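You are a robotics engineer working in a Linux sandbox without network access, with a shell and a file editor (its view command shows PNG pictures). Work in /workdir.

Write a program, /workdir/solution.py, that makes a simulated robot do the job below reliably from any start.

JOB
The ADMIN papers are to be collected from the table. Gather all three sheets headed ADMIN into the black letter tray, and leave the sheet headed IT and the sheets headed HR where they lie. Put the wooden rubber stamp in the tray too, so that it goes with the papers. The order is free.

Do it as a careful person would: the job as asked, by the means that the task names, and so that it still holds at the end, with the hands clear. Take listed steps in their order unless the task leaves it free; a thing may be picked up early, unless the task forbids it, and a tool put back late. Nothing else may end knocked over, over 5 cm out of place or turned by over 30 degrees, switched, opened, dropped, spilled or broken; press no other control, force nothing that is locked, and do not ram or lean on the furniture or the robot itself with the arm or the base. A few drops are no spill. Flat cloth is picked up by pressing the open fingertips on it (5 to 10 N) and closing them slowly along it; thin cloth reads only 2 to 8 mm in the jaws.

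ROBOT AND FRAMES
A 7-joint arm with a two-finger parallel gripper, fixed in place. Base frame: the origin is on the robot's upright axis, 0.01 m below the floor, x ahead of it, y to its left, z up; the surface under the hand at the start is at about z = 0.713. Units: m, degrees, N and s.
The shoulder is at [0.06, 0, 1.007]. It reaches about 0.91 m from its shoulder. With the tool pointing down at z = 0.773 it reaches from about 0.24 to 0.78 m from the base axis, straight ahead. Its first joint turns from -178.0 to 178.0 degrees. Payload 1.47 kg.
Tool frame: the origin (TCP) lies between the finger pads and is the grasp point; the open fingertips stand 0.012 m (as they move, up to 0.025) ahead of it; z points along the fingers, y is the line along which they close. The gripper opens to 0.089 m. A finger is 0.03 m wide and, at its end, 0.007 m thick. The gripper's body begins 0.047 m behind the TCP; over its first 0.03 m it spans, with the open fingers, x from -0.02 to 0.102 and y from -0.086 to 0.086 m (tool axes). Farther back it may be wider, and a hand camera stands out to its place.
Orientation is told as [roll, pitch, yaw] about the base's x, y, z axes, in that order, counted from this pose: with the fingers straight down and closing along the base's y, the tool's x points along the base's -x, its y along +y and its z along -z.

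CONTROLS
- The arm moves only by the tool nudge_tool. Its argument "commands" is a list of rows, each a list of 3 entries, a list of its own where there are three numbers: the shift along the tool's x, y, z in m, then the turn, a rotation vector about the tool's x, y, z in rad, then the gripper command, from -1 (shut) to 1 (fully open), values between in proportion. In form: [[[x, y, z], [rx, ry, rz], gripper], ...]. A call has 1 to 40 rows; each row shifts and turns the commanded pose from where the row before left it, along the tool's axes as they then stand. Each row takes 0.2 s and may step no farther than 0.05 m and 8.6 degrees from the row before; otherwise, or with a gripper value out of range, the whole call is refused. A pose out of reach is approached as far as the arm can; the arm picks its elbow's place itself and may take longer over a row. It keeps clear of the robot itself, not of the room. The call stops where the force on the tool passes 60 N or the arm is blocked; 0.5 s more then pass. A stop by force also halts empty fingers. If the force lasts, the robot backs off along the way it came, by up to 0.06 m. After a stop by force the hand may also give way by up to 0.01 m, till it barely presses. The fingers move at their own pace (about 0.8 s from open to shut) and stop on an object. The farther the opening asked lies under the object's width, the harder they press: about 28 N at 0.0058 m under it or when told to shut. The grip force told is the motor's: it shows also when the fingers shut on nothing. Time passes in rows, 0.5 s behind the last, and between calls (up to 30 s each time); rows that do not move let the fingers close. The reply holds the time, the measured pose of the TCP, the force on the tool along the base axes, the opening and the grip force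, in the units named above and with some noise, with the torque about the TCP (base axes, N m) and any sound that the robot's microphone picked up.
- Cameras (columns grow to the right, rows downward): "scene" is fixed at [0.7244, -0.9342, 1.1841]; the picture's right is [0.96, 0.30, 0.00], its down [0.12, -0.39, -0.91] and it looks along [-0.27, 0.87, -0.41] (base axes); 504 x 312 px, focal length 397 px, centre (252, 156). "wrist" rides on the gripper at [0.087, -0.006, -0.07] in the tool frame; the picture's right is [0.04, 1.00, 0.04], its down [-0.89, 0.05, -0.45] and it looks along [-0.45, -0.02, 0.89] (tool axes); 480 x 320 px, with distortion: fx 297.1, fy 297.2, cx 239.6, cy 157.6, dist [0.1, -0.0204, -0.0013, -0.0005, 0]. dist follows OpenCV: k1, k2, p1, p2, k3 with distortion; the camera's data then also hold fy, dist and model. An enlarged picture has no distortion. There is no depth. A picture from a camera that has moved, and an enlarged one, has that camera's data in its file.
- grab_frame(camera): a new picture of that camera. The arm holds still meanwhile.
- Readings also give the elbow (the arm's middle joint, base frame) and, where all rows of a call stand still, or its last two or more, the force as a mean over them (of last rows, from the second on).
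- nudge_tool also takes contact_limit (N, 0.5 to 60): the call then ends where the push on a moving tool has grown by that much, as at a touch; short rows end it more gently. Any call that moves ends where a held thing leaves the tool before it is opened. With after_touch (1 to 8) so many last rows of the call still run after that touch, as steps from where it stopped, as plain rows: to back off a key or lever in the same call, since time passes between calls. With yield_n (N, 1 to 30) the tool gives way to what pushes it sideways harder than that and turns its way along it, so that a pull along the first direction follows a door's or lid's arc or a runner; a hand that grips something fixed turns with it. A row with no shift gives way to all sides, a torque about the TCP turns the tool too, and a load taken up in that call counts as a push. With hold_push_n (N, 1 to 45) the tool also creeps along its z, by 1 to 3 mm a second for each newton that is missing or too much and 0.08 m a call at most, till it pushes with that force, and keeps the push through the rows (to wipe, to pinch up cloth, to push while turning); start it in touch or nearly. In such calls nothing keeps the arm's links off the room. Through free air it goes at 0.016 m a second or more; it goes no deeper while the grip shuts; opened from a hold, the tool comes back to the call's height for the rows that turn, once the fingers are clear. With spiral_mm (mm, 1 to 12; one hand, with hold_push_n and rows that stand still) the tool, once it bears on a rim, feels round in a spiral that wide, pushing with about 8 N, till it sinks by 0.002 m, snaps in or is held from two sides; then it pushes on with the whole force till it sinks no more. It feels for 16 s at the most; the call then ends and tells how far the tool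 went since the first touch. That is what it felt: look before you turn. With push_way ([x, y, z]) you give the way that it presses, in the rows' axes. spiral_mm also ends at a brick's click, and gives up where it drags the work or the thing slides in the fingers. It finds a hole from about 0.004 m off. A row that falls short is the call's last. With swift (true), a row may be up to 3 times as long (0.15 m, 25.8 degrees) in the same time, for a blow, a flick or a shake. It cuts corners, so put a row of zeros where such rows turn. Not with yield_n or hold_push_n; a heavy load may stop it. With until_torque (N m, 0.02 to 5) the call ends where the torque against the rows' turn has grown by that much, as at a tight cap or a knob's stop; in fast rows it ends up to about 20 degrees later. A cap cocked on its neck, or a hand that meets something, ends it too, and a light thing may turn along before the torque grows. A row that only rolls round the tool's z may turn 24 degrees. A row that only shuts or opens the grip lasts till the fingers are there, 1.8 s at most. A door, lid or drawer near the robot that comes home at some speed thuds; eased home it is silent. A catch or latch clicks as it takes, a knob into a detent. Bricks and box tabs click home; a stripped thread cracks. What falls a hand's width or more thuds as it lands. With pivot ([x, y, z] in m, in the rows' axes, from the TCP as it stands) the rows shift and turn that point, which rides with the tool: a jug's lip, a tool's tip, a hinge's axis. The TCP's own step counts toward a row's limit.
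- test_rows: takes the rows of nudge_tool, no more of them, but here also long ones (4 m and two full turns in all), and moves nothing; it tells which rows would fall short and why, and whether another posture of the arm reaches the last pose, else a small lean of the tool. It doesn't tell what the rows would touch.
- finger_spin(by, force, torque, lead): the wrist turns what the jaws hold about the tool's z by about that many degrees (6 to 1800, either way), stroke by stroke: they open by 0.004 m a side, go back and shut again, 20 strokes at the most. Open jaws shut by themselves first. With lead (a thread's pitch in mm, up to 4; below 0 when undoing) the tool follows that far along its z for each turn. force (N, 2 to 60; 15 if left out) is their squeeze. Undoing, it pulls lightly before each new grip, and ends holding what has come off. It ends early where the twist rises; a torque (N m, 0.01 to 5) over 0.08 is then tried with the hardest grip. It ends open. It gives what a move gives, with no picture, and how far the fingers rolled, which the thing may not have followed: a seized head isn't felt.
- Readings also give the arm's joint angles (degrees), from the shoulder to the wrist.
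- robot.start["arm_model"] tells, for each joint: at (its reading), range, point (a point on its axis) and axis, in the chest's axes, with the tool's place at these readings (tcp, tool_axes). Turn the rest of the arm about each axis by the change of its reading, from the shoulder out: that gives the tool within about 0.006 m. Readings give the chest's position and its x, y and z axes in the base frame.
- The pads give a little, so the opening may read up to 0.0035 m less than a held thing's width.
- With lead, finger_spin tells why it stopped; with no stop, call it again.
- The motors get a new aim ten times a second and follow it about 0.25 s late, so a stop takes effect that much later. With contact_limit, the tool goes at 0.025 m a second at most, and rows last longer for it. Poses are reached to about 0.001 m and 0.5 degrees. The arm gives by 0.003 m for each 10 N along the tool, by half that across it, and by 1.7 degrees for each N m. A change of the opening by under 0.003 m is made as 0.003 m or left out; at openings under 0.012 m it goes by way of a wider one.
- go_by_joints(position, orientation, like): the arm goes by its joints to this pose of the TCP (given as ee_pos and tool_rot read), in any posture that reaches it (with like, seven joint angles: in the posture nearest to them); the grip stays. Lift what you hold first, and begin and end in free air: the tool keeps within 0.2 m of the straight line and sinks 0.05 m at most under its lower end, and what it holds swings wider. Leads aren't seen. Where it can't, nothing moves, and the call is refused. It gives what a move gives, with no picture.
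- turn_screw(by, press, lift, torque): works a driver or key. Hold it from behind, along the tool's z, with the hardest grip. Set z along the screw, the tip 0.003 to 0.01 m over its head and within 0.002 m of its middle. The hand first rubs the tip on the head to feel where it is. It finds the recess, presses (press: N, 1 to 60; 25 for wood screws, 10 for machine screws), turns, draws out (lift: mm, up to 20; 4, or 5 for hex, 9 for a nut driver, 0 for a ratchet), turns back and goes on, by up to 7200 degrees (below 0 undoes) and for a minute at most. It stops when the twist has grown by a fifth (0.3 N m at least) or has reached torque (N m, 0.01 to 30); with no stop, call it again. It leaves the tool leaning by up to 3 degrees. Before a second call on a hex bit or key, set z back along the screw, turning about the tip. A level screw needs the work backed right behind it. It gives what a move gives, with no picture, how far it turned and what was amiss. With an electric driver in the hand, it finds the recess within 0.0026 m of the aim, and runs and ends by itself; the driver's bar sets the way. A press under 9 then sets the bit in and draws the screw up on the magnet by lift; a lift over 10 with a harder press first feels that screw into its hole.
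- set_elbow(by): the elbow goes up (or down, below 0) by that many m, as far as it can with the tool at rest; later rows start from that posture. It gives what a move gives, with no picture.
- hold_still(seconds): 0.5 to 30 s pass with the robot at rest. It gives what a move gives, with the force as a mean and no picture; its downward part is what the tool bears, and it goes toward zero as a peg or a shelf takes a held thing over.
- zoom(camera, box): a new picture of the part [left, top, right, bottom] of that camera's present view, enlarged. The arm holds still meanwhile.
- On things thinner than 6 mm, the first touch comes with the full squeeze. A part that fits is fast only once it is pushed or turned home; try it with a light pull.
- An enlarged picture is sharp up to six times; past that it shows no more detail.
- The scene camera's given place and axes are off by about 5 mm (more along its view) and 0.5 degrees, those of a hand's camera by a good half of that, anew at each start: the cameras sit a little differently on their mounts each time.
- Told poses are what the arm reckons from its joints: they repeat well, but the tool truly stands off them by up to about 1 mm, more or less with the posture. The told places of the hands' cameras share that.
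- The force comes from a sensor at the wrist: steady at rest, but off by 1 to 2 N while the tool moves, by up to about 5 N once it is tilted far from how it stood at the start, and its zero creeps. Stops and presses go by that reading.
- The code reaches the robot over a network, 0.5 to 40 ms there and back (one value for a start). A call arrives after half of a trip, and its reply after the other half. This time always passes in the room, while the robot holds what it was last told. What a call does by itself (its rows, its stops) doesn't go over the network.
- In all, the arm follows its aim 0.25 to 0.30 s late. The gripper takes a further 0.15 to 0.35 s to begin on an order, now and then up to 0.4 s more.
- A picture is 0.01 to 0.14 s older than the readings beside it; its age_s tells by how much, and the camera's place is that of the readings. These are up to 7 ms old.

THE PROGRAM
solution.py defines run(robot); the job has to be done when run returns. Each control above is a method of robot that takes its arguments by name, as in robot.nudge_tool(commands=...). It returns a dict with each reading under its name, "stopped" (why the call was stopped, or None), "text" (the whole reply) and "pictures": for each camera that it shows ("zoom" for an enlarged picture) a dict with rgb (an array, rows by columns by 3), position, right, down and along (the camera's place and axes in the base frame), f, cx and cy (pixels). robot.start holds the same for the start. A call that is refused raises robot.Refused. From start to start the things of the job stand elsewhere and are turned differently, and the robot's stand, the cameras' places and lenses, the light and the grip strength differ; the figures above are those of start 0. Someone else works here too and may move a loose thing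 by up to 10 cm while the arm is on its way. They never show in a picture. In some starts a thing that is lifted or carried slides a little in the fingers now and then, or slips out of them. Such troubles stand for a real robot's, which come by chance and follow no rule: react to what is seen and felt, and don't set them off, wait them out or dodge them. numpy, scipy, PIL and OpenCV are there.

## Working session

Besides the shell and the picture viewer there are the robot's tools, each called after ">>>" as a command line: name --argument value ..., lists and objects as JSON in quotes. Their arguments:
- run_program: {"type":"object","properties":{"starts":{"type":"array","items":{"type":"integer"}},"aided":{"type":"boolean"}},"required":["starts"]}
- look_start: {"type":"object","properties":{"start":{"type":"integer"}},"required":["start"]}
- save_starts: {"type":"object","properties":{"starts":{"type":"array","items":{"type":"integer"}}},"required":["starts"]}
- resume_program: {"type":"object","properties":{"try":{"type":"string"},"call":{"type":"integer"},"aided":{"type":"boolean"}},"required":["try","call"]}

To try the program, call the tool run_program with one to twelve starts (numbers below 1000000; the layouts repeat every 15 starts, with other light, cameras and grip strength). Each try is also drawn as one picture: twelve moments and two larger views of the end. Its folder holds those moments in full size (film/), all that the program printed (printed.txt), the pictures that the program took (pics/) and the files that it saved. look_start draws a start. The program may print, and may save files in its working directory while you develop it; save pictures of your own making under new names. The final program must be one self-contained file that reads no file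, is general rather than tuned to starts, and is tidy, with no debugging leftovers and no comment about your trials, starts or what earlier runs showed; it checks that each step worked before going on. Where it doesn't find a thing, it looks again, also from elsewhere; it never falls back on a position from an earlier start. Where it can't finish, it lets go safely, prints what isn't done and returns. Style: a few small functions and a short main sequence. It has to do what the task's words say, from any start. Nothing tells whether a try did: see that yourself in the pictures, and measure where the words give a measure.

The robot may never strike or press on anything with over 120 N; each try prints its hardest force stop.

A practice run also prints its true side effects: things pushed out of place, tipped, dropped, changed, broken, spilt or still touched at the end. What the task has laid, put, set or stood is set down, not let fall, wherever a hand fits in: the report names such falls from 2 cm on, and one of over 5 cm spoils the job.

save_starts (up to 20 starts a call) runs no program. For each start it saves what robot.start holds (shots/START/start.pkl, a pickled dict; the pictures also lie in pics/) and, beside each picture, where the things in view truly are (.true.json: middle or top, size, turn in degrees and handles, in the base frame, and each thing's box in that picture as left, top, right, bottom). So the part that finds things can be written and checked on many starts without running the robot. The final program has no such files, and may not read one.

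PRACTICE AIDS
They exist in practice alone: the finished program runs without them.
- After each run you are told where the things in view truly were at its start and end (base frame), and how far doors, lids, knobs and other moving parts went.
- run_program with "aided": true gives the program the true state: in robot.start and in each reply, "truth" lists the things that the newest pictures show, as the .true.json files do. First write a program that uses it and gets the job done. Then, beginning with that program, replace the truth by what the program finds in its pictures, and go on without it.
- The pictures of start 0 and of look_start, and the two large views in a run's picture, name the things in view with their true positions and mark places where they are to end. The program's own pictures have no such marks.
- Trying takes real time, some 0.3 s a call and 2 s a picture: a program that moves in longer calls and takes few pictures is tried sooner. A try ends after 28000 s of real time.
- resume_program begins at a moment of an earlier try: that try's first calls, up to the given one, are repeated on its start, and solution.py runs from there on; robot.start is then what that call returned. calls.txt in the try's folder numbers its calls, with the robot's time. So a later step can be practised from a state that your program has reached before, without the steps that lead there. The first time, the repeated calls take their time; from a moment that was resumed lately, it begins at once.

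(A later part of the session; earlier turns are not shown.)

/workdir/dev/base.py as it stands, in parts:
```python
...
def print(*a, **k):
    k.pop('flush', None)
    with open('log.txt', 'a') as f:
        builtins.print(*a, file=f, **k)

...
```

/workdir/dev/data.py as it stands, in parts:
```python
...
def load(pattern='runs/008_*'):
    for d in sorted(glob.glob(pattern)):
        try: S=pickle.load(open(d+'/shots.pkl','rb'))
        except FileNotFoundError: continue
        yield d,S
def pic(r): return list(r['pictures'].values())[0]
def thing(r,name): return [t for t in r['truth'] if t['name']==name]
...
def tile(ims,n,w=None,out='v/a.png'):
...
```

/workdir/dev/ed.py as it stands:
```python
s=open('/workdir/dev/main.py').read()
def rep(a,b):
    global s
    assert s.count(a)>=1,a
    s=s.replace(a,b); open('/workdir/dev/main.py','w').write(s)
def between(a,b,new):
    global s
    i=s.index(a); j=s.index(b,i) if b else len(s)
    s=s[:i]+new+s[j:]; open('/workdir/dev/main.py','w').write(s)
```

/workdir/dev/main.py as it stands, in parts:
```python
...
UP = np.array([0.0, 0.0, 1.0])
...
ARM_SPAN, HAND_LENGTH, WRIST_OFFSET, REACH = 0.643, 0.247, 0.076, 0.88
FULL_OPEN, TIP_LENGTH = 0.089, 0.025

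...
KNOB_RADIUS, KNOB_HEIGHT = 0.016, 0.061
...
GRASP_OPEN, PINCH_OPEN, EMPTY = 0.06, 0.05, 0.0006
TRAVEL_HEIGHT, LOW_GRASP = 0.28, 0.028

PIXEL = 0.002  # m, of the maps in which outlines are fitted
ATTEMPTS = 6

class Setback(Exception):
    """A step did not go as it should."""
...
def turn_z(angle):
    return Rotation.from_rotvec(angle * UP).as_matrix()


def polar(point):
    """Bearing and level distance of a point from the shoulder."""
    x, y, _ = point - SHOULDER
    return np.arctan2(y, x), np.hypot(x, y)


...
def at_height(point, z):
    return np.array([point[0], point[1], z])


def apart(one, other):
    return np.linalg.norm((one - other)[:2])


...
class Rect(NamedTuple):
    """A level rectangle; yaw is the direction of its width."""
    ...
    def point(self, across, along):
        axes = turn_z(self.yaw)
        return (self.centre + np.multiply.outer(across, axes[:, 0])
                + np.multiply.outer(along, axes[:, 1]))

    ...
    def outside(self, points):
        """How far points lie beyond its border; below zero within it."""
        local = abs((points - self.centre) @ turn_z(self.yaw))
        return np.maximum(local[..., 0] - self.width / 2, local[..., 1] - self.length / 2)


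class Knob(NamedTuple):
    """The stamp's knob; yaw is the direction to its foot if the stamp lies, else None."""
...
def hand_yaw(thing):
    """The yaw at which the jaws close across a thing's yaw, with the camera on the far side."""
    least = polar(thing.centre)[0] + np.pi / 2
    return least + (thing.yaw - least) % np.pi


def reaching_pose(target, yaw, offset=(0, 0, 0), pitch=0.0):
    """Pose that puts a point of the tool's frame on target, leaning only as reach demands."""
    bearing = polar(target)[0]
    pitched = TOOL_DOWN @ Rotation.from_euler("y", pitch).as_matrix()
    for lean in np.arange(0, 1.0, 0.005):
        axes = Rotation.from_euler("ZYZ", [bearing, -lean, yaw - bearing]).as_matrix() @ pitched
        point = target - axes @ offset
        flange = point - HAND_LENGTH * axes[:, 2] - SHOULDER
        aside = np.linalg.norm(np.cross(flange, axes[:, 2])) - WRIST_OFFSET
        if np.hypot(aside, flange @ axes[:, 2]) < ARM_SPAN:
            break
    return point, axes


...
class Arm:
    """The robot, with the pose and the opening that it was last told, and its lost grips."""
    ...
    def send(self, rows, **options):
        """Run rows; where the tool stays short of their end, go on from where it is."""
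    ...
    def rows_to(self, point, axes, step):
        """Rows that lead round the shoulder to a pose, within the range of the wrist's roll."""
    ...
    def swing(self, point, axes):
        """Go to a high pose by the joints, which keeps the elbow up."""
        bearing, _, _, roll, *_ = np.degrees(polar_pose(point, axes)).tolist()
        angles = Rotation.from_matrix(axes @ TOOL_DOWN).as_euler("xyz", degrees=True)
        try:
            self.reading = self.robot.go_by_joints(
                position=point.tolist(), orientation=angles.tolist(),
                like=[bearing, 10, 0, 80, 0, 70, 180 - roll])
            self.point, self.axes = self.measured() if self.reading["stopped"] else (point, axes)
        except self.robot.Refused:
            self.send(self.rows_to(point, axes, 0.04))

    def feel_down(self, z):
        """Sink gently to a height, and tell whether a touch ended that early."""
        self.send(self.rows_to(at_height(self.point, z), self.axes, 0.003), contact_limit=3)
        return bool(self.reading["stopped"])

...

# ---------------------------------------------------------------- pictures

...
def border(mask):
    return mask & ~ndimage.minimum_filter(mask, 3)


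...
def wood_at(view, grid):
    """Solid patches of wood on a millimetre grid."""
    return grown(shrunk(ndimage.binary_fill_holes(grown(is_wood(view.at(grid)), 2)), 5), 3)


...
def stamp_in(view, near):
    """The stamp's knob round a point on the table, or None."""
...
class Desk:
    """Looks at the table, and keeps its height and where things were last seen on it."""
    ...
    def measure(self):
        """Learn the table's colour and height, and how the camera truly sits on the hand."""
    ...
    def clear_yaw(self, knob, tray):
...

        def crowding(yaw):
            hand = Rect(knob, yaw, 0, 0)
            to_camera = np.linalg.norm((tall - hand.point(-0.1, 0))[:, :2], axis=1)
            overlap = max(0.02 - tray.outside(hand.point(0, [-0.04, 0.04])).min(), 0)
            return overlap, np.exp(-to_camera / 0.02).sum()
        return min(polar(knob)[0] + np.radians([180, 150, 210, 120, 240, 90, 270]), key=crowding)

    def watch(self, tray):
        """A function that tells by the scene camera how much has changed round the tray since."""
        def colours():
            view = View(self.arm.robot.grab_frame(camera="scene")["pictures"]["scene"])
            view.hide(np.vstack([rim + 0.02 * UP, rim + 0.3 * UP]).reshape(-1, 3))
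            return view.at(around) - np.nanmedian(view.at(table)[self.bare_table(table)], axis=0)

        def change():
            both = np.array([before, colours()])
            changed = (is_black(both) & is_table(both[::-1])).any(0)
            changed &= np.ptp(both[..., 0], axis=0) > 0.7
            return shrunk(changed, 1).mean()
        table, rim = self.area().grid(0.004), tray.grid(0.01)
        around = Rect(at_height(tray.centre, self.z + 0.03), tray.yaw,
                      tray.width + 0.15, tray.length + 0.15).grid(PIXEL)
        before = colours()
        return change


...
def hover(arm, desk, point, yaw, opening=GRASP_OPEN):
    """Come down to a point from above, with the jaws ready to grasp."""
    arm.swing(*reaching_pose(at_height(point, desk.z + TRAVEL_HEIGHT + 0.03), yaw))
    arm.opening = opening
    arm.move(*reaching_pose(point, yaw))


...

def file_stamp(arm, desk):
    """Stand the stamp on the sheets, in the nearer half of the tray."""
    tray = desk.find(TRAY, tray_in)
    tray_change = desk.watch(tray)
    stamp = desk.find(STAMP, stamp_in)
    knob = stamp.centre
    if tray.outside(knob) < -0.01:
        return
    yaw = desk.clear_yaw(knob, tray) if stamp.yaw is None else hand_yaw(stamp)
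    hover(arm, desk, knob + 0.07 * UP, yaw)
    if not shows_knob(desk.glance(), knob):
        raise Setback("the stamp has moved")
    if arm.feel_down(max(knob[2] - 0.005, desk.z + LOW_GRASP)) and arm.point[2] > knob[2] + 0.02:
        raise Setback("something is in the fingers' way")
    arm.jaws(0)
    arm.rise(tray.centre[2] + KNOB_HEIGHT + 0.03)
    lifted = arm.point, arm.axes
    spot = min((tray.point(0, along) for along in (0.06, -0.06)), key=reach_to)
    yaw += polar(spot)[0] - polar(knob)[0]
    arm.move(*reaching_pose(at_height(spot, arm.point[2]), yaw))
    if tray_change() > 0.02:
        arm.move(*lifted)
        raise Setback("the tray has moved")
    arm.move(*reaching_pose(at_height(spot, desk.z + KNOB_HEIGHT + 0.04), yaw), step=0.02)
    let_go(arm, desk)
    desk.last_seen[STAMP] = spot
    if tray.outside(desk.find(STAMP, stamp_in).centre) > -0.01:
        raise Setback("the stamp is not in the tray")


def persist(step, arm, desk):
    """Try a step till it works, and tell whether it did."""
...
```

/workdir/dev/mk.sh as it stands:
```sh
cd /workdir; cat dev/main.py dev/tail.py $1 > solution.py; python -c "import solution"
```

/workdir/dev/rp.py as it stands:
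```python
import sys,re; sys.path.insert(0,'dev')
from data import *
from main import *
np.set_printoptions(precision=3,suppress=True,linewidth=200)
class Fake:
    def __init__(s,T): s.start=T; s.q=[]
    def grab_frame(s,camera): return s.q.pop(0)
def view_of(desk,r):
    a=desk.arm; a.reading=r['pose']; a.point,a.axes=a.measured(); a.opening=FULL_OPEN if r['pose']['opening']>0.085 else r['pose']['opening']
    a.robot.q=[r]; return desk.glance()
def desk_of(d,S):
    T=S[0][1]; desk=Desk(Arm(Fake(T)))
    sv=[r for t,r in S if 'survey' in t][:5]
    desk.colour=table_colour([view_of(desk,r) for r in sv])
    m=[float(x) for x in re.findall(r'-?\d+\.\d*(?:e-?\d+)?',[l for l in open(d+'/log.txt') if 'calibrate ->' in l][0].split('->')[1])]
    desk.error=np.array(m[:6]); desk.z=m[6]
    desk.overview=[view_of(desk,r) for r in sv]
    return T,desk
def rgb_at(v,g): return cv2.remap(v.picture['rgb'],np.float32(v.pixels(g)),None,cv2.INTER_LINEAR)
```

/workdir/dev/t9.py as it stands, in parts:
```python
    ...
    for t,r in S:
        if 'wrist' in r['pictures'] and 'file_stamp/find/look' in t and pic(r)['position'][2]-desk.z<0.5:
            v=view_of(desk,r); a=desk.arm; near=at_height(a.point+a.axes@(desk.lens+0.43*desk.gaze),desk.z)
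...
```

>>> run_program --starts '[100,101,102,103,104,106,108,110]' --aided true

```text
start 100: the program ran to its end; ended at 240 s after 179 calls; force stops 0; side effects: stamp on the floor; picture: runs/018_start100/film.png
truly, at the start (base frame, m): document middle [0.367, -0.297, 0.813], its own corners [[0.208, -0.411, 0.813], [0.422, -0.485, 0.813], [0.526, -0.183, 0.815], [0.312, -0.109, 0.813]], 100% lying open; tray top [0.205, -0.737, 0.817], turned 131.0 degrees; document middle [0.456, -0.344, 0.814], its own corners [[0.297, -0.459, 0.814], [0.511, -0.531, 0.813], [0.614, -0.229, 0.813], [0.4, -0.156, 0.813]], 100% lying open; document middle [0.542, -0.389, 0.813], its own corners [[0.377, -0.493, 0.813], [0.585, -0.58, 0.819], [0.708, -0.286, 0.816], [0.5, -0.198, 0.813]], 100% lying open; rubber stamp middle [0.08, -0.508, 0.854], turned 69.0 degrees
truly, at the end (base frame, m): document middle [0.367, -0.297, 0.813], its own corners [[0.208, -0.411, 0.813], [0.422, -0.485, 0.813], [0.526, -0.183, 0.815], [0.312, -0.109, 0.813]], 100% lying open; tray top [0.205, -0.737, 0.817], turned 131.0 degrees; document middle [0.456, -0.344, 0.814], its own corners [[0.297, -0.459, 0.814], [0.511, -0.531, 0.813], [0.614, -0.229, 0.813], [0.4, -0.156, 0.813]], 100% lying open; document middle [0.542, -0.389, 0.813], its own corners [[0.377, -0.493, 0.813], [0.585, -0.58, 0.819], [0.708, -0.286, 0.816], [0.5, -0.198, 0.813]], 100% lying open
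truly, parts that move: punch lever turns from 0 (shut) to 30 (open) degrees: -0 at the start, -0 to -0 on the way, -0 at the end
Setback: tipped.
Setback: the stamp has moved.
Setback: tipped.
Setback: tipped.
Setback: tipped.
Setback: no stamp is to be seen.
Setback: no stamp is to be seen.
Setback: no stamp is to be seen.
Setback: no stamp is to be seen.
False

start 101: the program ran to its end; ended at 185 s after 109 calls; force stops 0; side effects: none; picture: runs/018_start101/film.png
truly, at the start (base frame, m): document middle [0.509, -0.014, 0.687], its own corners [[0.45, -0.172, 0.687], [0.639, -0.122, 0.687], [0.567, 0.144, 0.689], [0.379, 0.093, 0.688]], 100% lying open; tray top [0.529, -0.362, 0.69], turned 150.0 degrees; document middle [0.594, -0.005, 0.688], its own corners [[0.537, -0.164, 0.688], [0.725, -0.112, 0.687], [0.652, 0.153, 0.687], [0.464, 0.102, 0.688]], 100% lying open; document middle [0.679, 0.004, 0.687], its own corners [[0.61, -0.15, 0.687], [0.801, -0.111, 0.692], [0.747, 0.158, 0.69], [0.556, 0.12, 0.687]], 100% lying open; rubber stamp middle [0.326, -0.372, 0.723], turned -68.0 degrees
truly, at the end (base frame, m): document middle [0.509, -0.014, 0.687], its own corners [[0.451, -0.172, 0.687], [0.639, -0.122, 0.687], [0.567, 0.144, 0.689], [0.379, 0.093, 0.688]], 100% lying open; tray top [0.53, -0.363, 0.69], turned 149.0 degrees; document middle [0.595, -0.005, 0.688], its own corners [[0.537, -0.164, 0.688], [0.725, -0.112, 0.687], [0.652, 0.153, 0.687], [0.464, 0.102, 0.688]], 100% lying open; document middle [0.679, 0.004, 0.687], its own corners [[0.61, -0.15, 0.687], [0.801, -0.111, 0.692], [0.747, 0.158, 0.69], [0.556, 0.12, 0.687]], 100% lying open; rubber stamp middle [0.543, -0.32, 0.704], turned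 118.0 degrees; letter tray middle [0.53, -0.363, 0.715], turned 149.0 degrees
truly, parts that move: punch lever turns from 0 (shut) to 30 (open) degrees: -0 at the start, -0 to -0 on the way, -0 at the end; black clip jaw turns from 0 (shut) to 30 (open) degrees: -0 at the start, -0 to -0 on the way, -0 at the end; silver clip jaw turns from 0 (shut) to 30 (open) degrees: -0 at the start, -0 to -0 on the way, -0 at the end; clear key slides from 0 (shut) to 2 (open) mm: -0 at the start, -0 to -0 on the way, -0 at the end; zero key slides from 0 (shut) to 2 (open) mm: -0 at the start, -0 to -0 on the way, -0 at the end
Setback: tipped.
Setback: tipped.
Setback: tipped.
Setback: tipped.
True

start 102: the program ran to its end; ended at 235 s after 146 calls; force stops 0; side effects: none; picture: runs/018_start102/film.png
truly, at the start (base frame, m): document middle [0.482, 0.072, 0.717], its own corners [[0.452, -0.1, 0.716], [0.635, -0.014, 0.717], [0.513, 0.244, 0.719], [0.33, 0.158, 0.717]], 100% lying open; tray top [0.657, -0.34, 0.72], turned -77.0 degrees; document middle [0.568, 0.097, 0.717], its own corners [[0.539, -0.076, 0.718], [0.721, 0.011, 0.717], [0.598, 0.269, 0.717], [0.415, 0.182, 0.717]], 100% lying open; document middle [0.652, 0.122, 0.717], its own corners [[0.611, -0.048, 0.716], [0.798, 0.026, 0.722], [0.694, 0.291, 0.719], [0.506, 0.217, 0.716]], 100% lying open; rubber stamp middle [0.506, -0.131, 0.754], turned 175.0 degrees
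truly, at the end (base frame, m): document middle [0.483, 0.073, 0.717], its own corners [[0.452, -0.1, 0.716], [0.635, -0.013, 0.717], [0.513, 0.245, 0.719], [0.33, 0.159, 0.717]], 100% lying open; tray top [0.657, -0.34, 0.72], turned -77.0 degrees; document middle [0.568, 0.098, 0.717], its own corners [[0.539, -0.075, 0.718], [0.721, 0.013, 0.717], [0.598, 0.27, 0.717], [0.416, 0.183, 0.717]], 100% lying open; document middle [0.652, 0.122, 0.717], its own corners [[0.611, -0.048, 0.716], [0.798, 0.026, 0.722], [0.694, 0.291, 0.719], [0.506, 0.218, 0.716]], 100% lying open; rubber stamp middle [0.598, -0.373, 0.735], turned 1.0 degrees; letter tray middle [0.657, -0.34, 0.749], turned -77.0 degrees; lid middle [0.359, -0.629, 0.912], turned -28.0 degrees; punch lever middle [0.627, -0.606, 0.779], turned to -0.0 degrees (shut 0.0, open 30.0); punch pins middle [0.599, -0.621, 0.756], slid to -0.0 (shut 0.0, open 0.008); water bottle middle [0.359, -0.629, 0.816], turned -28.0 degrees; hole punch middle [0.619, -0.61, 0.739], turned -61.0 degrees; clear key middle [0.733, -0.571, 0.731], slid to -0.0 (shut 0.0, open 0.002); one key middle [0.758, -0.57, 0.731], slid to -0.0 (shut 0.0, open 0.002)
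truly, parts that move: punch lever turns from 0 (shut) to 30 (open) degrees: -0 at the start, -0 to -0 on the way, -0 at the end; punch pins slides from 0 (shut) to 8 (open) mm: -0 at the start, -0 to -0 on the way, -0 at the end; clear key slides from 0 (shut) to 2 (open) mm: -0 at the start, -0 to -0 on the way, -0 at the end; one key slides from 0 (shut) to 2 (open) mm: -0 at the start, -0 to -0 on the way, -0 at the end; zero key slides from 0 (shut) to 2 (open) mm: -0 at the start, -0 to -0 on the way, -0 at the end; four key slides from 0 (shut) to 2 (open) mm: -0 at the start, -0 to -0 on the way, -0 at the end; two key slides from 0 (shut) to 2 (open) mm: -0 at the start, -0 to -0 on the way, -0 at the end; seven key slides from 0 (shut) to 2 (open) mm: -0 at the start, -0 to -0 on the way, -0 at the end
Setback: tipped.
Setback: tipped.
Setback: tipped.
Setback: tipped.
True

start 103: the program ran to its end; ended at 202 s after 121 calls; force stops 0; side effects: none; picture: runs/018_start103/film.png
truly, at the start (base frame, m): document middle [0.428, 0.073, 0.801], its own corners [[0.388, -0.117, 0.801], [0.594, -0.028, 0.802], [0.468, 0.264, 0.804], [0.262, 0.174, 0.802]], 100% lying open; tray top [0.571, -0.339, 0.805], turned -150.0 degrees; document middle [0.525, 0.098, 0.802], its own corners [[0.485, -0.093, 0.803], [0.691, -0.003, 0.802], [0.564, 0.288, 0.802], [0.358, 0.199, 0.802]], 100% lying open; document middle [0.619, 0.123, 0.801], its own corners [[0.567, -0.065, 0.801], [0.778, 0.011, 0.807], [0.671, 0.31, 0.804], [0.46, 0.235, 0.801]], 100% lying open; rubber stamp middle [0.319, -0.501, 0.842], turned 77.0 degrees
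truly, at the end (base frame, m): document middle [0.428, 0.073, 0.801], its own corners [[0.388, -0.117, 0.801], [0.594, -0.028, 0.802], [0.468, 0.264, 0.804], [0.262, 0.174, 0.802]], 100% lying open; tray top [0.571, -0.339, 0.805], turned -150.0 degrees; document middle [0.525, 0.098, 0.802], its own corners [[0.485, -0.093, 0.803], [0.691, -0.003, 0.802], [0.564, 0.288, 0.802], [0.358, 0.199, 0.802]], 100% lying open; document middle [0.619, 0.123, 0.801], its own corners [[0.567, -0.065, 0.801], [0.778, 0.011, 0.807], [0.671, 0.31, 0.804], [0.46, 0.235, 0.801]], 100% lying open; rubber stamp middle [0.543, -0.261, 0.822], turned 176.0 degrees; letter tray middle [0.571, -0.339, 0.838], turned -150.0 degrees; lid middle [0.48, -0.701, 1.026], turned -119.0 degrees
truly, parts that move: punch pins slides from 0 (shut) to 9 (open) mm: -0 at the start, -0 to -0 on the way, -0 at the end; punch lever turns from 0 (shut) to 30 (open) degrees: -0 at the start, -0 to -0 on the way, -0 at the end; clear key slides from 0 (shut) to 2 (open) mm: -0 at the start, -0 to -0 on the way, -0 at the end; zero key slides from 0 (shut) to 2 (open) mm: -0 at the start, -0 to -0 on the way, -0 at the end; one key slides from 0 (shut) to 2 (open) mm: -0 at the start, -0 to -0 on the way, -0 at the end; two key slides from 0 (shut) to 2 (open) mm: -0 at the start, -0 to -0 on the way, -0 at the end; four key slides from 0 (shut) to 2 (open) mm: -0 at the start, -0 to -0 on the way, -0 at the end
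Setback: tipped.
Setback: tipped.
Setback: tipped.
Setback: the stamp has moved.
Setback: tipped.
True

start 104: the program ran to its end; ended at 241 s after 183 calls; force stops 0; side effects: stamp on the floor; stamp was dropped, not set down; rubber stamp was let fall 73 cm into its place; picture: runs/018_start104/film.png
truly, at the start (base frame, m): document middle [0.463, 0.051, 0.722], its own corners [[0.435, -0.122, 0.722], [0.617, -0.033, 0.722], [0.49, 0.224, 0.724], [0.308, 0.134, 0.722]], 100% lying open; tray top [0.638, -0.325, 0.725], turned 172.0 degrees; document middle [0.548, 0.077, 0.723], its own corners [[0.522, -0.096, 0.723], [0.703, -0.005, 0.722], [0.575, 0.251, 0.722], [0.394, 0.16, 0.722]], 100% lying open; document middle [0.632, 0.104, 0.722], its own corners [[0.594, -0.067, 0.722], [0.78, 0.011, 0.727], [0.67, 0.275, 0.724], [0.484, 0.197, 0.722]], 100% lying open; rubber stamp middle [0.315, -0.341, 0.759], turned 49.0 degrees; letter tray middle [0.638, -0.325, 0.751], turned 172.0 degrees; lid middle [0.474, -0.68, 0.924], turned -64.0 degrees
truly, at the end (base frame, m): document middle [0.463, 0.051, 0.722], its own corners [[0.435, -0.122, 0.722], [0.617, -0.033, 0.722], [0.49, 0.224, 0.724], [0.308, 0.134, 0.722]], 100% lying open; tray top [0.638, -0.325, 0.725], turned 172.0 degrees; document middle [0.548, 0.077, 0.723], its own corners [[0.522, -0.096, 0.723], [0.703, -0.005, 0.722], [0.575, 0.251, 0.722], [0.394, 0.16, 0.722]], 100% lying open; document middle [0.632, 0.104, 0.722], its own corners [[0.594, -0.067, 0.722], [0.78, 0.011, 0.727], [0.67, 0.275, 0.724], [0.484, 0.197, 0.722]], 100% lying open
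truly, parts that move: punch lever turns from 0 (shut) to 30 (open) degrees: -0 at the start, -0 to -0 on the way, -0 at the end; clear key slides from 0 (shut) to 2 (open) mm: -0 at the start, -0 to -0 on the way, -0 at the end
Setback: tipped.
Setback: tipped.
Setback: tipped.
Setback: no stamp is to be seen.
Setback: no stamp is to be seen.
Setback: no stamp is to be seen.
Setback: no stamp is to be seen.
Setback: no stamp is to be seen.
Setback: no stamp is to be seen.
False

start 106: the program ran to its end; ended at 231 s after 131 calls; force stops 0; side effects: none; picture: runs/018_start106/film.png
truly, at the start (base frame, m): document middle [0.447, -0.022, 0.772], its own corners [[0.401, -0.203, 0.772], [0.602, -0.125, 0.772], [0.492, 0.159, 0.775], [0.291, 0.081, 0.773]], 100% lying open; tray top [0.56, -0.484, 0.776], turned -173.0 degrees; document middle [0.54, -0.002, 0.773], its own corners [[0.495, -0.183, 0.773], [0.696, -0.105, 0.772], [0.585, 0.179, 0.773], [0.384, 0.101, 0.773]], 100% lying open; document middle [0.631, 0.018, 0.772], its own corners [[0.574, -0.16, 0.772], [0.78, -0.094, 0.778], [0.688, 0.196, 0.775], [0.483, 0.131, 0.772]], 100% lying open; rubber stamp middle [0.352, -0.31, 0.812], turned 94.0 degrees; letter tray middle [0.56, -0.484, 0.807], turned -173.0 degrees
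truly, at the end (base frame, m): document middle [0.447, -0.022, 0.772], its own corners [[0.401, -0.203, 0.772], [0.602, -0.125, 0.772], [0.492, 0.159, 0.775], [0.291, 0.081, 0.773]], 100% lying open; tray top [0.561, -0.485, 0.776], turned -173.0 degrees; document middle [0.54, -0.002, 0.773], its own corners [[0.495, -0.183, 0.773], [0.696, -0.105, 0.772], [0.585, 0.179, 0.773], [0.384, 0.101, 0.773]], 100% lying open; document middle [0.631, 0.018, 0.772], its own corners [[0.574, -0.16, 0.772], [0.78, -0.094, 0.778], [0.688, 0.196, 0.775], [0.483, 0.131, 0.772]], 100% lying open; rubber stamp middle [0.546, -0.404, 0.792], turned -161.0 degrees; letter tray middle [0.561, -0.485, 0.807], turned -173.0 degrees
truly, parts that move: black clip jaw turns from 0 (shut) to 30 (open) degrees: -0 at the start, -0 to -0 on the way, -0 at the end; clear key slides from 0 (shut) to 2 (open) mm: -0 at the start, -0 to -0 on the way, -0 at the end; punch lever turns from 0 (shut) to 30 (open) degrees: -0 at the start, -0 to -0 on the way, -0 at the end; one key slides from 0 (shut) to 2 (open) mm: -0 at the start, -0 to -0 on the way, -0 at the end; punch pins slides from 0 (shut) to 8 (open) mm: -0 at the start, -0 to -0 on the way, -0 at the end; zero key slides from 0 (shut) to 2 (open) mm: -0 at the start, -0 to -0 on the way, -0 at the end; four key slides from 0 (shut) to 2 (open) mm: -0 at the start, -0 to -0 on the way, -0 at the end
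Setback: tipped.
Setback: something is in the fingers' way.
Setback: something is in the fingers' way.
Setback: tipped.
Setback: tipped.
Setback: tipped.
True

start 108: the program ran to its end; ended at 206 s after 121 calls; force stops 0; side effects: none; picture: runs/018_start108/film.png
truly, at the start (base frame, m): document middle [0.436, 0.039, 0.704], its own corners [[0.409, -0.128, 0.704], [0.584, -0.042, 0.704], [0.463, 0.206, 0.706], [0.288, 0.121, 0.704]], 100% lying open; tray top [0.674, -0.284, 0.707], turned -175.0 degrees; document middle [0.519, 0.064, 0.705], its own corners [[0.492, -0.103, 0.705], [0.667, -0.016, 0.704], [0.545, 0.231, 0.704], [0.37, 0.144, 0.705]], 100% lying open; document middle [0.6, 0.089, 0.704], its own corners [[0.562, -0.075, 0.703], [0.742, -0.001, 0.709], [0.638, 0.254, 0.706], [0.457, 0.18, 0.704]], 100% lying open; rubber stamp middle [0.416, -0.34, 0.74], turned -128.0 degrees
truly, at the end (base frame, m): document middle [0.436, 0.039, 0.704], its own corners [[0.409, -0.128, 0.704], [0.584, -0.042, 0.704], [0.463, 0.206, 0.706], [0.288, 0.121, 0.704]], 100% lying open; tray top [0.674, -0.284, 0.707], turned -175.0 degrees; document middle [0.519, 0.064, 0.705], its own corners [[0.492, -0.103, 0.705], [0.667, -0.016, 0.704], [0.545, 0.231, 0.704], [0.37, 0.144, 0.705]], 100% lying open; document middle [0.6, 0.089, 0.704], its own corners [[0.562, -0.075, 0.703], [0.742, -0.001, 0.709], [0.638, 0.254, 0.706], [0.457, 0.18, 0.704]], 100% lying open; rubber stamp middle [0.65, -0.224, 0.722], turned 94.0 degrees; letter tray middle [0.674, -0.284, 0.736], turned -175.0 degrees; marker middle [0.855, -0.193, 0.71], turned 12.0 degrees; marker cap middle [0.864, -0.237, 0.71], turned 12.0 degrees; marker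 middle [0.885, -0.196, 0.71], turned 8.0 degrees; marker cap middle [0.913, -0.228, 0.71], turned 1.0 degrees; marker middle [0.913, -0.184, 0.71], turned 1.0 degrees; black clip jaw middle [0.908, -0.311, 0.715], turned to -0.0 degrees (shut 0.0, open 30.0)
truly, parts that move: punch lever turns from 0 (shut) to 30 (open) degrees: -0 at the start, -0 to -0 on the way, -0 at the end; black clip jaw turns from 0 (shut) to 30 (open) degrees: -0 at the start, -0 to -0 on the way, -0 at the end; silver clip jaw turns from 0 (shut) to 30 (open) degrees: -0 at the start, -0 to -0 on the way, -0 at the end; ink pad lid turns from 0 (shut) to 180 (open) degrees: -0 at the start, -0 to -0 on the way, -0 at the end
Setback: tipped.
Setback: tipped.
Setback: the stamp has moved.
Setback: tipped.
Setback: tipped.
True

start 110: the program ran to its end; ended at 264 s after 146 calls; force stops 0; side effects: none; picture: runs/018_start110/film.png
truly, at the start (base frame, m): document middle [0.476, 0.013, 0.71], its own corners [[0.439, -0.154, 0.71], [0.621, -0.079, 0.71], [0.514, 0.179, 0.712], [0.332, 0.104, 0.711]], 100% lying open; tray top [0.608, -0.42, 0.714], turned 85.0 degrees; document middle [0.561, 0.033, 0.711], its own corners [[0.524, -0.134, 0.711], [0.706, -0.057, 0.71], [0.598, 0.2, 0.711], [0.416, 0.123, 0.711]], 100% lying open; document middle [0.645, 0.053, 0.71], its own corners [[0.596, -0.111, 0.71], [0.783, -0.047, 0.715], [0.693, 0.217, 0.713], [0.506, 0.154, 0.71]], 100% lying open; rubber stamp middle [0.389, -0.236, 0.746], turned 115.0 degrees
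truly, at the end (base frame, m): document middle [0.476, 0.013, 0.71], its own corners [[0.439, -0.154, 0.71], [0.621, -0.079, 0.71], [0.514, 0.179, 0.712], [0.332, 0.104, 0.711]], 100% lying open; tray top [0.599, -0.423, 0.714], turned 82.0 degrees; document middle [0.561, 0.033, 0.711], its own corners [[0.524, -0.134, 0.711], [0.706, -0.057, 0.71], [0.598, 0.2, 0.711], [0.416, 0.123, 0.711]], 100% lying open; document middle [0.645, 0.053, 0.71], its own corners [[0.596, -0.111, 0.71], [0.783, -0.047, 0.715], [0.693, 0.217, 0.713], [0.506, 0.154, 0.71]], 100% lying open; rubber stamp middle [0.428, -0.287, 0.724], turned -34.0 degrees; letter tray middle [0.599, -0.423, 0.742], turned 82.0 degrees
truly, parts that move: punch lever turns from 0 (shut) to 30 (open) degrees: -0 at the start, -0 to -0 on the way, -0 at the end; zero key slides from 0 (shut) to 2 (open) mm: -0 at the start, -0 to -0 on the way, -0 at the end; one key slides from 0 (shut) to 2 (open) mm: -0 at the start, -0 to -0 on the way, -0 at the end; two key slides from 0 (shut) to 2 (open) mm: -0 at the start, -0 to -0 on the way, -0 at the end; equals key slides from 0 (shut) to 2 (open) mm: -0 at the start, -0 to -0 on the way, -0 at the end; four key slides from 0 (shut) to 2 (open) mm: -0 at the start, -0 to -0 on the way, -0 at the end; silver clip jaw turns from 0 (shut) to 30 (open) degrees: -0 at the start, -0 to -0 on the way, -0 at the end; three key slides from 0 (shut) to 2 (open) mm: -0 at the start, -0 to -0 on the way, -0 at the end
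Setback: tipped.
Setback: tipped.
Setback: tipped.
Setback: tipped.
Setback: the tray has moved.
Setback: something is in the fingers' way.
Setback: something is in the fingers' way.
Setback: something is in the fingers' way.
Setback: something is in the fingers' way.
False
```

```bash
cd /workdir && cat > dev/t10.py <<'EOF'
from rp import *
ims=[]
for d,S in load(sys.argv[1]):
    T,desk=desk_of(d,S); o=[]
    for i,(t,r) in enumerate(S):
        if 'wrist' in r['pictures'] and 'file_stamp/find/look' in t and pic(r)['position'][2]-desk.z<0.5 and thing(r,'rubber stamp'):
            v=view_of(desk,r); a=desk.arm; near=at_height(a.point+a.axes@(desk.lens+0.43*desk.gaze),desk.z)
            k=stamp_in(v,near); tt=thing(r,'rubber stamp')[0]; c=np.array(tt['centre']); up=c[2]-desk.z>0.032
            if k is not None and apart(k.centre,near)>0.0235: continue
            grid = Rect(at_height(c,desk.z+0.03), 0, 0.16, 0.16).grid(0.001); m=wood_at(v,grid)
            im=np.uint8(np.clip(rgb_at(v,grid)*1.4,0,255)); im[border(m)]=(0,255,0)
            if k is not None:
                p=v.position+(k.centre-v.position)*(v.position[2]-desk.z-0.03)/(v.position[2]-k.centre[2]); u=np.int32([80+1000*(p[0]-c[0]),80-1000*(p[1]-c[1])])
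                cv2.circle(im,u.tolist(),3,(0,0,255),-1)
                if k.yaw is not None: cv2.line(im,u.tolist(),np.int32(u+60*np.array([np.cos(k.yaw),-np.sin(k.yaw)])).tolist(),(0,0,255),1)
            cv2.putText(im,d.split('start')[1]+(' U' if up else ' L')+('N' if k is None else 'U' if k.yaw is None else 'L'),(2,14),0,0.5,(255,0,0),1); ims.append(im)
tile(ims,10)
EOF
python dev/t10.py 'runs/018_*'; grep -B1 "fingers' way" runs/018_start1{06,10}/log.txt | grep feel | cut -c18-190
```

```text
/log.txt-[   78] #44 _run/file_stamp/feel_down n=20 t=75.5 p=[0.393, -0.2681, 0.8088] r=[-0.1, -0.1, -133.0] F=[-0.2, 0.2, 0.1] o=0.06 J=[-35, 8, -4, 137, 1, 36, -86] STOP s
/log.txt-[   99] #55 _run/file_stamp/feel_down n=20 t=97.3 p=[0.3931, -0.2681, 0.8082] r=[0.0, -0.1, -133.9] F=[-0.2, 0.1, 0.2] o=0.06 J=[-35, 8, -4, 137, 1, 35, -86] STOP s
/log.txt-[  221] #111 _run/file_stamp/feel_down n=20 t=210.5 p=[0.44, -0.2689, 0.7965] r=[0.1, -0.1, 58.6] F=[0.5, 0.0, 0.3] o=0.0602 J=[-34, 15, -1, 129, 1, 36, 86] STOP st
/log.txt-[  238] #122 _run/file_stamp/feel_down n=20 t=227.1 p=[0.4404, -0.2693, 0.7963] r=[-0.2, -0.2, 58.0] F=[0.3, 0.1, 0.9] o=0.0602 J=[-32, 15, -3, 129, 2, 36, 85] STOP
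/log.txt-[  255] #133 _run/file_stamp/feel_down n=20 t=243.8 p=[0.4406, -0.27, 0.7965] r=[0.0, 0.1, 56.9] F=[0.8, -0.3, 0.8] o=0.0602 J=[-35, 15, -1, 129, 0, 36, 88] STOP st
/log.txt-[  271] #144 _run/file_stamp/feel_down n=20 t=260.2 p=[0.4406, -0.2691, 0.7964] r=[-0.1, -0.2, 57.7] F=[0.0, 0.2, 1.2] o=0.0602 J=[-32, 15, -4, 129, 2, 36, 86] STOP
```

View /workdir/v/a.png

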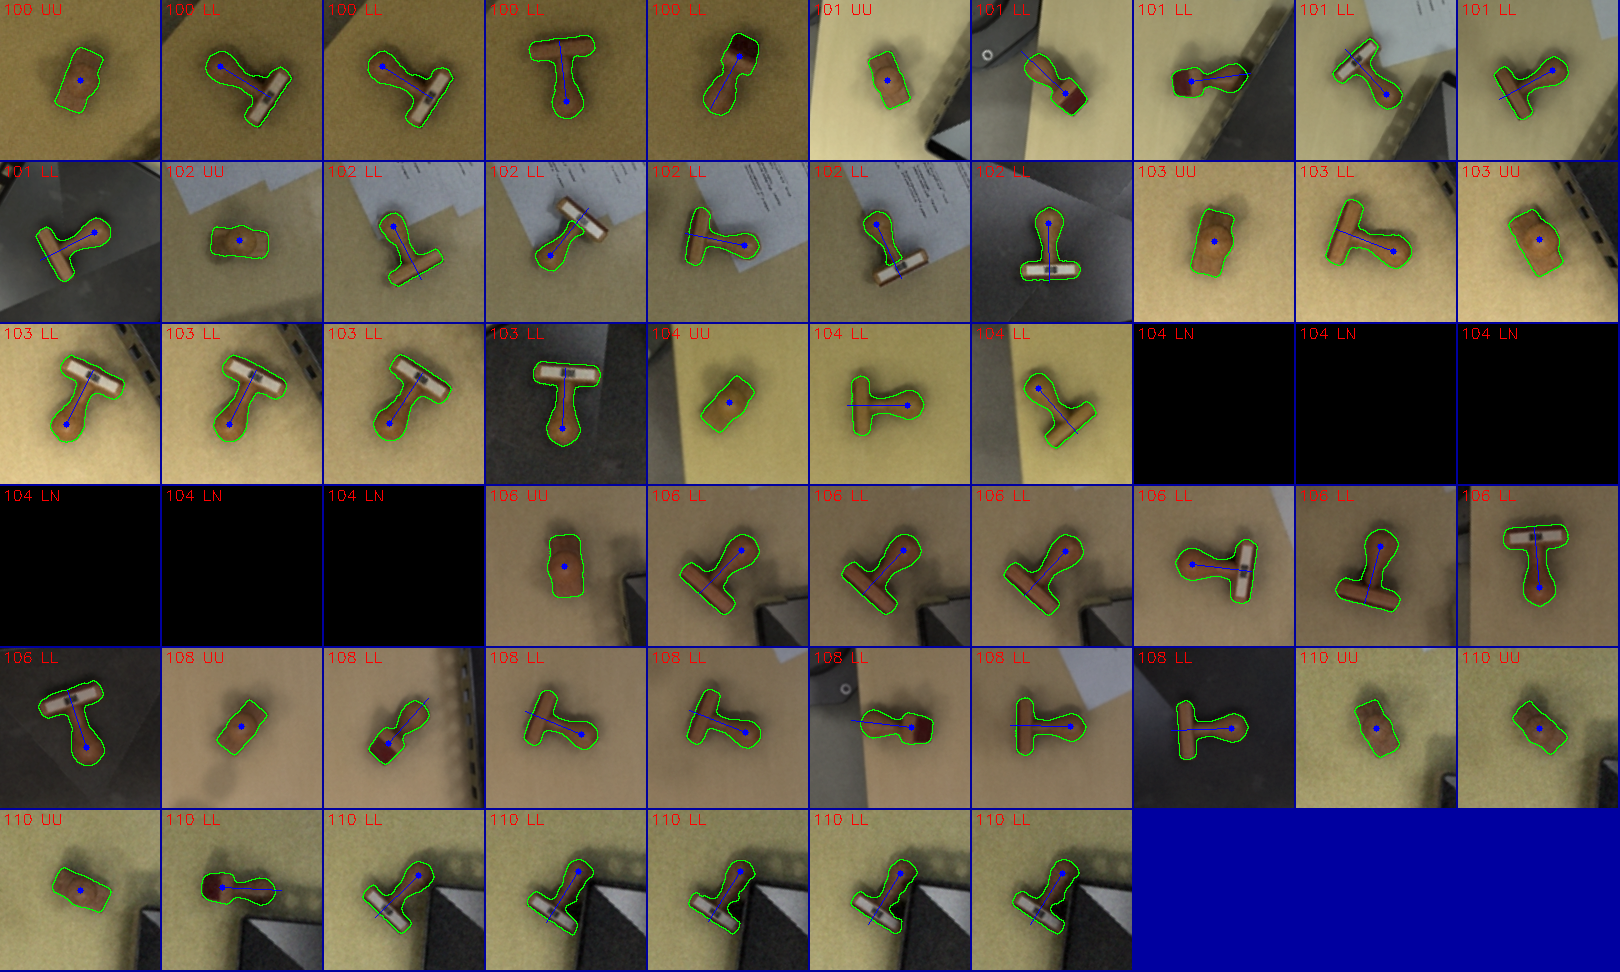

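```bash
cd /workdir && for s in 100 103 108; do grep -E "TRUE rubber|SETBACK" runs/018_start$s/log.txt | grep -B2 "has moved" | cut -c9-110; done; grep -E "TRUE tray|SETBACK|file_stamp/(feel|jaws)" runs/018_start110/log.txt | grep -B5 -A1 "tray has moved" | cut -c9-170; python - <<'EOF'
import pickle
S=pickle.load(open('runs/018_start110/shots.pkl','rb'))
m=S[0][1]['arm_model']; print([j['range'] for j in m['joints']] if 'joints' in m else m.keys())
EOF
```

```text
        TRUE rubber stamp [0.002, -0.46, 0.829] yaw 57.0 tilt 89 [0.067, 0.034, 0.084]
        TRUE rubber stamp [-0.025, -0.488, 0.829] yaw 57.0 tilt 89 [0.067, 0.034, 0.084]
SETBACK the stamp has moved
        TRUE rubber stamp [0.429, -0.526, 0.817] yaw 153.0 tilt 89 [0.066, 0.034, 0.083]
        TRUE rubber stamp [0.411, -0.495, 0.817] yaw 153.0 tilt 89 [0.066, 0.034, 0.083]
SETBACK the stamp has moved
        TRUE rubber stamp [0.39, -0.238, 0.718] yaw 69.0 tilt 89 [0.058, 0.029, 0.072]
        TRUE rubber stamp [0.37, -0.214, 0.718] yaw 69.0 tilt 89 [0.058, 0.029, 0.072]
SETBACK the stamp has moved
#77 _run/file_stamp/jaws n=1 t=135.4 p=[0.432, -0.2531, 0.7393] r=[-0.1, 0.1, 176.3] F=[0.37, 0.17, 0.28] o=0.0282 J=[-33, 21, -2, 133, 2, 26, -32]  
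SETBACK tipped
#92 _run/file_stamp/feel_down n=20 t=161.0 p=[0.4408, -0.273, 0.7394] r=[0.1, 0.2, -135.0] F=[0.9, -0.2, 0.3] o=0.0602 J=[-35, 24, -1, 129, 1, 27, -82]  
#93 _run/file_stamp/jaws n=1 t=166.6 p=[0.4419, -0.2741, 0.7412] r=[0.2, 0.1, -134.8] F=[-0.01, -1.46, 3.68] o=0.0422 J=[-34, 24, -1, 129, 1, 28, -82]  
        TRUE tray [0.692, -0.571, 0.825] yaw 77.0 tilt None [0.241, 0.331]
SETBACK the tray has moved
        TRUE tray [0.599, -0.423, 0.714] yaw 82.0 tilt None [0.241, 0.331]
dict_keys(['at', 'range', 'point', 'axis', 'slides', 'tcp', 'tool_axes'])
```

```bash
cd /workdir && cp dev/main.py dev/main_018.py && cat > /tmp/e.py <<'EOF'
import sys; sys.path.insert(0,'dev')
from ed import *
rep('''def reaching_pose(''','''def finger_room(tray, point, yaw):
    """How far from the tray the line stays along which the jaws close on a point."""
    return tray.outside(Rect(point, yaw, 0, 0).point(0, np.linspace(-0.055, 0.055, 12))).min()


def reaching_pose(''')
between('''        def crowding(yaw):''','''    def watch(self''','''        def crowding(yaw):
            to_camera = np.linalg.norm((tall - knob + 0.1 * turn_z(yaw)[:, 0])[:, :2], axis=1)
            return (max(FINGER_ROOM - finger_room(tray, knob, yaw), 0),
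                    np.exp(-to_camera / 0.02).sum(), abs(yaw - polar(knob)[0] - np.pi))
        turns = np.radians(range(0, 180, 15))
        return min((hand_yaw(Knob(knob, tray.yaw + turn)) for turn in turns), key=crowding)

''')
rep('''TRAVEL_HEIGHT, LOW_GRASP = 0.28, 0.028''','''TRAVEL_HEIGHT, LOW_GRASP = 0.28, 0.028''')
rep('FULL_OPEN, TIP_LENGTH = 0.089, 0.025','FULL_OPEN, TIP_LENGTH, FINGER_ROOM = 0.089, 0.025, 0.022')
rep('''def file_stamp(arm, desk):''','''def slide_clear(arm, desk, knob, tray):
    """Draw the lying stamp away from the tray's wall, under the fingertips."""
    yaw = max(tray.yaw + np.radians([0, 90, 180, 270]),
              key=lambda yaw: tray.outside(knob + 0.02 * turn_z(yaw)[:, 0]))
    away = turn_z(yaw)[:, 0]
    above = knob + 0.08 * UP + max(FINGER_ROOM - tray.outside(knob), 0) * away
    hover(arm, desk, above, hand_yaw(Knob(knob, yaw)), KNOB_RADIUS)
    if arm.feel_down(desk.z + LOW_GRASP) and arm.point[2] < tray.centre[2] + 0.015:
        arm.send(arm.rows_to(arm.point + 0.06 * away, arm.axes, 0.005), hold_push_n=4)


def file_stamp(arm, desk):''')
rep('''    hover(arm, desk, knob + 0.07 * UP, yaw)
''','''    if stamp.yaw is not None and finger_room(tray, knob, yaw) < FINGER_ROOM:
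        slide_clear(arm, desk, knob, tray)
        raise Setback("the stamp lay against the tray")
    hover(arm, desk, knob + 0.07 * UP, yaw)
''')
rep('ATTEMPTS = 6','ATTEMPTS = 8')
EOF
python /tmp/e.py; cat > dev/x5.py <<'EOF'
def _run(robot):
    arm = Arm(robot); desk = Desk(arm); desk.measure()
    print(persist(file_stamp,arm,desk))
EOF
sh dev/mk.sh dev/x5.py; python - <<'EOF'
import pickle
S=pickle.load(open('runs/018_start110/shots.pkl','rb'))
print(S[0][1]['arm_model']['range'])
EOF
grep -E "#(8[1-5]|14[4-6]) " runs/018_start110/log.txt | cut -c9-130
```

```text
[[-175.0, 175.0], [-116.0, 118.0], [-175.0, 175.0], [-3.0, 181.0], [-175.0, 175.0], [-95.0, 178.0], [-175.0, 175.0]]
#81 _run/file_stamp/tipping/move n=5 t=141.2 p=[0.4324, -0.2524, 0.8718] r=[-0.2, -0.2, 176.0] F=[0.7, -0.1, 0.0] o=0.0602
#82 _run/let_go/tipping/rise/move n=7 t=143.2 p=[0.4316, -0.2531, 1.0213] r=[-0.1, -0.1, 176.0] F=[0.8, -0.2, -0.2] o=0.06
#83 _run/let_go/jaws n=1 t=144.3 p=[0.4316, -0.2531, 1.0213] r=[-0.1, -0.1, 176.0] F=[0.74, -0.16, -0.15] o=0.089 J=[-28, 
#84 _run/file_stamp/find/look/swing n=0 t=146.1 p=[0.5699, -0.3862, 1.1887] r=[-0.1, 22.6, 142.4] F=[0.4, -0.1, 0.0] o=0.0
#85 _run/file_stamp/find/look/glance grab_frame {'camera': 'wrist'} shot 26
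#144 _run/file_stamp/feel_down n=20 t=260.2 p=[0.4406, -0.2691, 0.7964] r=[-0.1, -0.2, 57.7] F=[0.0, 0.2, 1.2] o=0.0602 J=
#145 _run/let_go/tipping/rise/move n=10 t=262.7 p=[0.4401, -0.2689, 1.0211] r=[-0.1, -0.2, 57.7] F=[0.6, -0.1, 0.2] o=0.06
#146 _run/let_go/jaws n=1 t=264.1 p=[0.4402, -0.269, 1.0214] r=[-0.1, -0.2, 57.7] F=[0.53, -0.15, 0.23] o=0.089 J=[-30, -2
```

>>> resume_program --try "018_start110" --call 146 --aided true

```text
start 110: the program crashed; ended at 264 s after 0 calls; force stops 0; side effects: none; picture: runs/019_start110/film.png
truly, at the start (base frame, m): document middle [0.476, 0.013, 0.71], its own corners [[0.439, -0.154, 0.71], [0.621, -0.079, 0.71], [0.514, 0.179, 0.712], [0.332, 0.104, 0.711]], 100% lying open; tray top [0.608, -0.42, 0.714], turned 85.0 degrees; document middle [0.561, 0.033, 0.711], its own corners [[0.524, -0.134, 0.711], [0.706, -0.057, 0.71], [0.598, 0.2, 0.711], [0.416, 0.123, 0.711]], 100% lying open; document middle [0.645, 0.053, 0.71], its own corners [[0.596, -0.111, 0.71], [0.783, -0.047, 0.715], [0.693, 0.217, 0.713], [0.506, 0.154, 0.71]], 100% lying open; rubber stamp middle [0.389, -0.236, 0.746], turned 115.0 degrees
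truly, at the end (base frame, m): document middle [0.476, 0.013, 0.71], its own corners [[0.439, -0.154, 0.71], [0.621, -0.079, 0.71], [0.514, 0.179, 0.712], [0.332, 0.104, 0.711]], 100% lying open; tray top [0.599, -0.423, 0.714], turned 82.0 degrees; document middle [0.561, 0.033, 0.711], its own corners [[0.524, -0.134, 0.711], [0.706, -0.057, 0.71], [0.598, 0.2, 0.711], [0.416, 0.123, 0.711]], 100% lying open; document middle [0.645, 0.053, 0.71], its own corners [[0.596, -0.111, 0.71], [0.783, -0.047, 0.715], [0.693, 0.217, 0.713], [0.506, 0.154, 0.71]], 100% lying open; rubber stamp middle [0.428, -0.287, 0.724], turned -34.0 degrees; letter tray middle [0.599, -0.423, 0.742], turned 82.0 degrees
truly, parts that move: punch lever turns from 0 (shut) to 30 (open) degrees: -0 at the start, -0 to -0 on the way, -0 at the end; zero key slides from 0 (shut) to 2 (open) mm: -0 at the start, -0 to -0 on the way, -0 at the end; one key slides from 0 (shut) to 2 (open) mm: -0 at the start, -0 to -0 on the way, -0 at the end; two key slides from 0 (shut) to 2 (open) mm: -0 at the start, -0 to -0 on the way, -0 at the end; equals key slides from 0 (shut) to 2 (open) mm: -0 at the start, -0 to -0 on the way, -0 at the end; four key slides from 0 (shut) to 2 (open) mm: -0 at the start, -0 to -0 on the way, -0 at the end; silver clip jaw turns from 0 (shut) to 30 (open) degrees: -0 at the start, -0 to -0 on the way, -0 at the end; three key slides from 0 (shut) to 2 (open) mm: -0 at the start, -0 to -0 on the way, -0 at the end
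Traceback (most recent call last):
  File "solution.py", line 871, in run
    try: _run(_Proxy(robot))
         ~~~~^^^^^^^^^^^^^^^
  File "solution.py", line 875, in _run
    arm = Arm(robot); desk = Desk(arm); desk.measure()
                             ~~~~^^^^^
  File "solution.py", line 531, in __init__
    camera = arm.robot.start["pictures"]["wrist"]
             ~~~~~~~~~~~~~~~~~~~~~~~~~~~^^^^^^^^^
KeyError: 'wrist'
```

>>> resume_program --try "018_start110" --call 85 --aided true

```text
start 110: the program ran to its end; ended at 235 s after 50 calls; force stops 0; side effects: none; picture: runs/020_start110/film.png
truly, at the start (base frame, m): document middle [0.476, 0.013, 0.71], its own corners [[0.439, -0.154, 0.71], [0.621, -0.079, 0.71], [0.514, 0.179, 0.712], [0.332, 0.104, 0.711]], 100% lying open; tray top [0.608, -0.42, 0.714], turned 85.0 degrees; document middle [0.561, 0.033, 0.711], its own corners [[0.524, -0.134, 0.711], [0.706, -0.057, 0.71], [0.598, 0.2, 0.711], [0.416, 0.123, 0.711]], 100% lying open; document middle [0.645, 0.053, 0.71], its own corners [[0.596, -0.111, 0.71], [0.783, -0.047, 0.715], [0.693, 0.217, 0.713], [0.506, 0.154, 0.71]], 100% lying open; rubber stamp middle [0.389, -0.236, 0.746], turned 115.0 degrees
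truly, at the end (base frame, m): document middle [0.476, 0.013, 0.71], its own corners [[0.439, -0.154, 0.71], [0.621, -0.079, 0.71], [0.514, 0.179, 0.712], [0.332, 0.104, 0.711]], 100% lying open; tray top [0.608, -0.42, 0.714], turned 85.0 degrees; document middle [0.561, 0.033, 0.711], its own corners [[0.524, -0.134, 0.711], [0.706, -0.057, 0.71], [0.598, 0.2, 0.711], [0.416, 0.123, 0.711]], 100% lying open; document middle [0.645, 0.053, 0.71], its own corners [[0.596, -0.111, 0.71], [0.783, -0.047, 0.715], [0.693, 0.217, 0.713], [0.506, 0.154, 0.71]], 100% lying open; rubber stamp middle [0.536, -0.429, 0.728], turned -44.0 degrees; letter tray middle [0.608, -0.42, 0.742], turned 85.0 degrees; punch lever middle [0.571, -0.66, 0.771], turned to -0.0 degrees (shut 0.0, open 30.0); hole punch middle [0.565, -0.654, 0.732], turned -142.0 degrees
truly, parts that move: punch lever turns from 0 (shut) to 30 (open) degrees: -0 at the start, -0 to -0 on the way, -0 at the end; zero key slides from 0 (shut) to 2 (open) mm: -0 at the start, -0 to -0 on the way, -0 at the end; one key slides from 0 (shut) to 2 (open) mm: -0 at the start, -0 to -0 on the way, -0 at the end; two key slides from 0 (shut) to 2 (open) mm: -0 at the start, -0 to -0 on the way, -0 at the end; equals key slides from 0 (shut) to 2 (open) mm: -0 at the start, -0 to -0 on the way, -0 at the end; four key slides from 0 (shut) to 2 (open) mm: -0 at the start, -0 to -0 on the way, -0 at the end; silver clip jaw turns from 0 (shut) to 30 (open) degrees: -0 at the start, -0 to -0 on the way, -0 at the end; three key slides from 0 (shut) to 2 (open) mm: -0 at the start, -0 to -0 on the way, -0 at the end
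Setback: the stamp lay against the tray.
True
```

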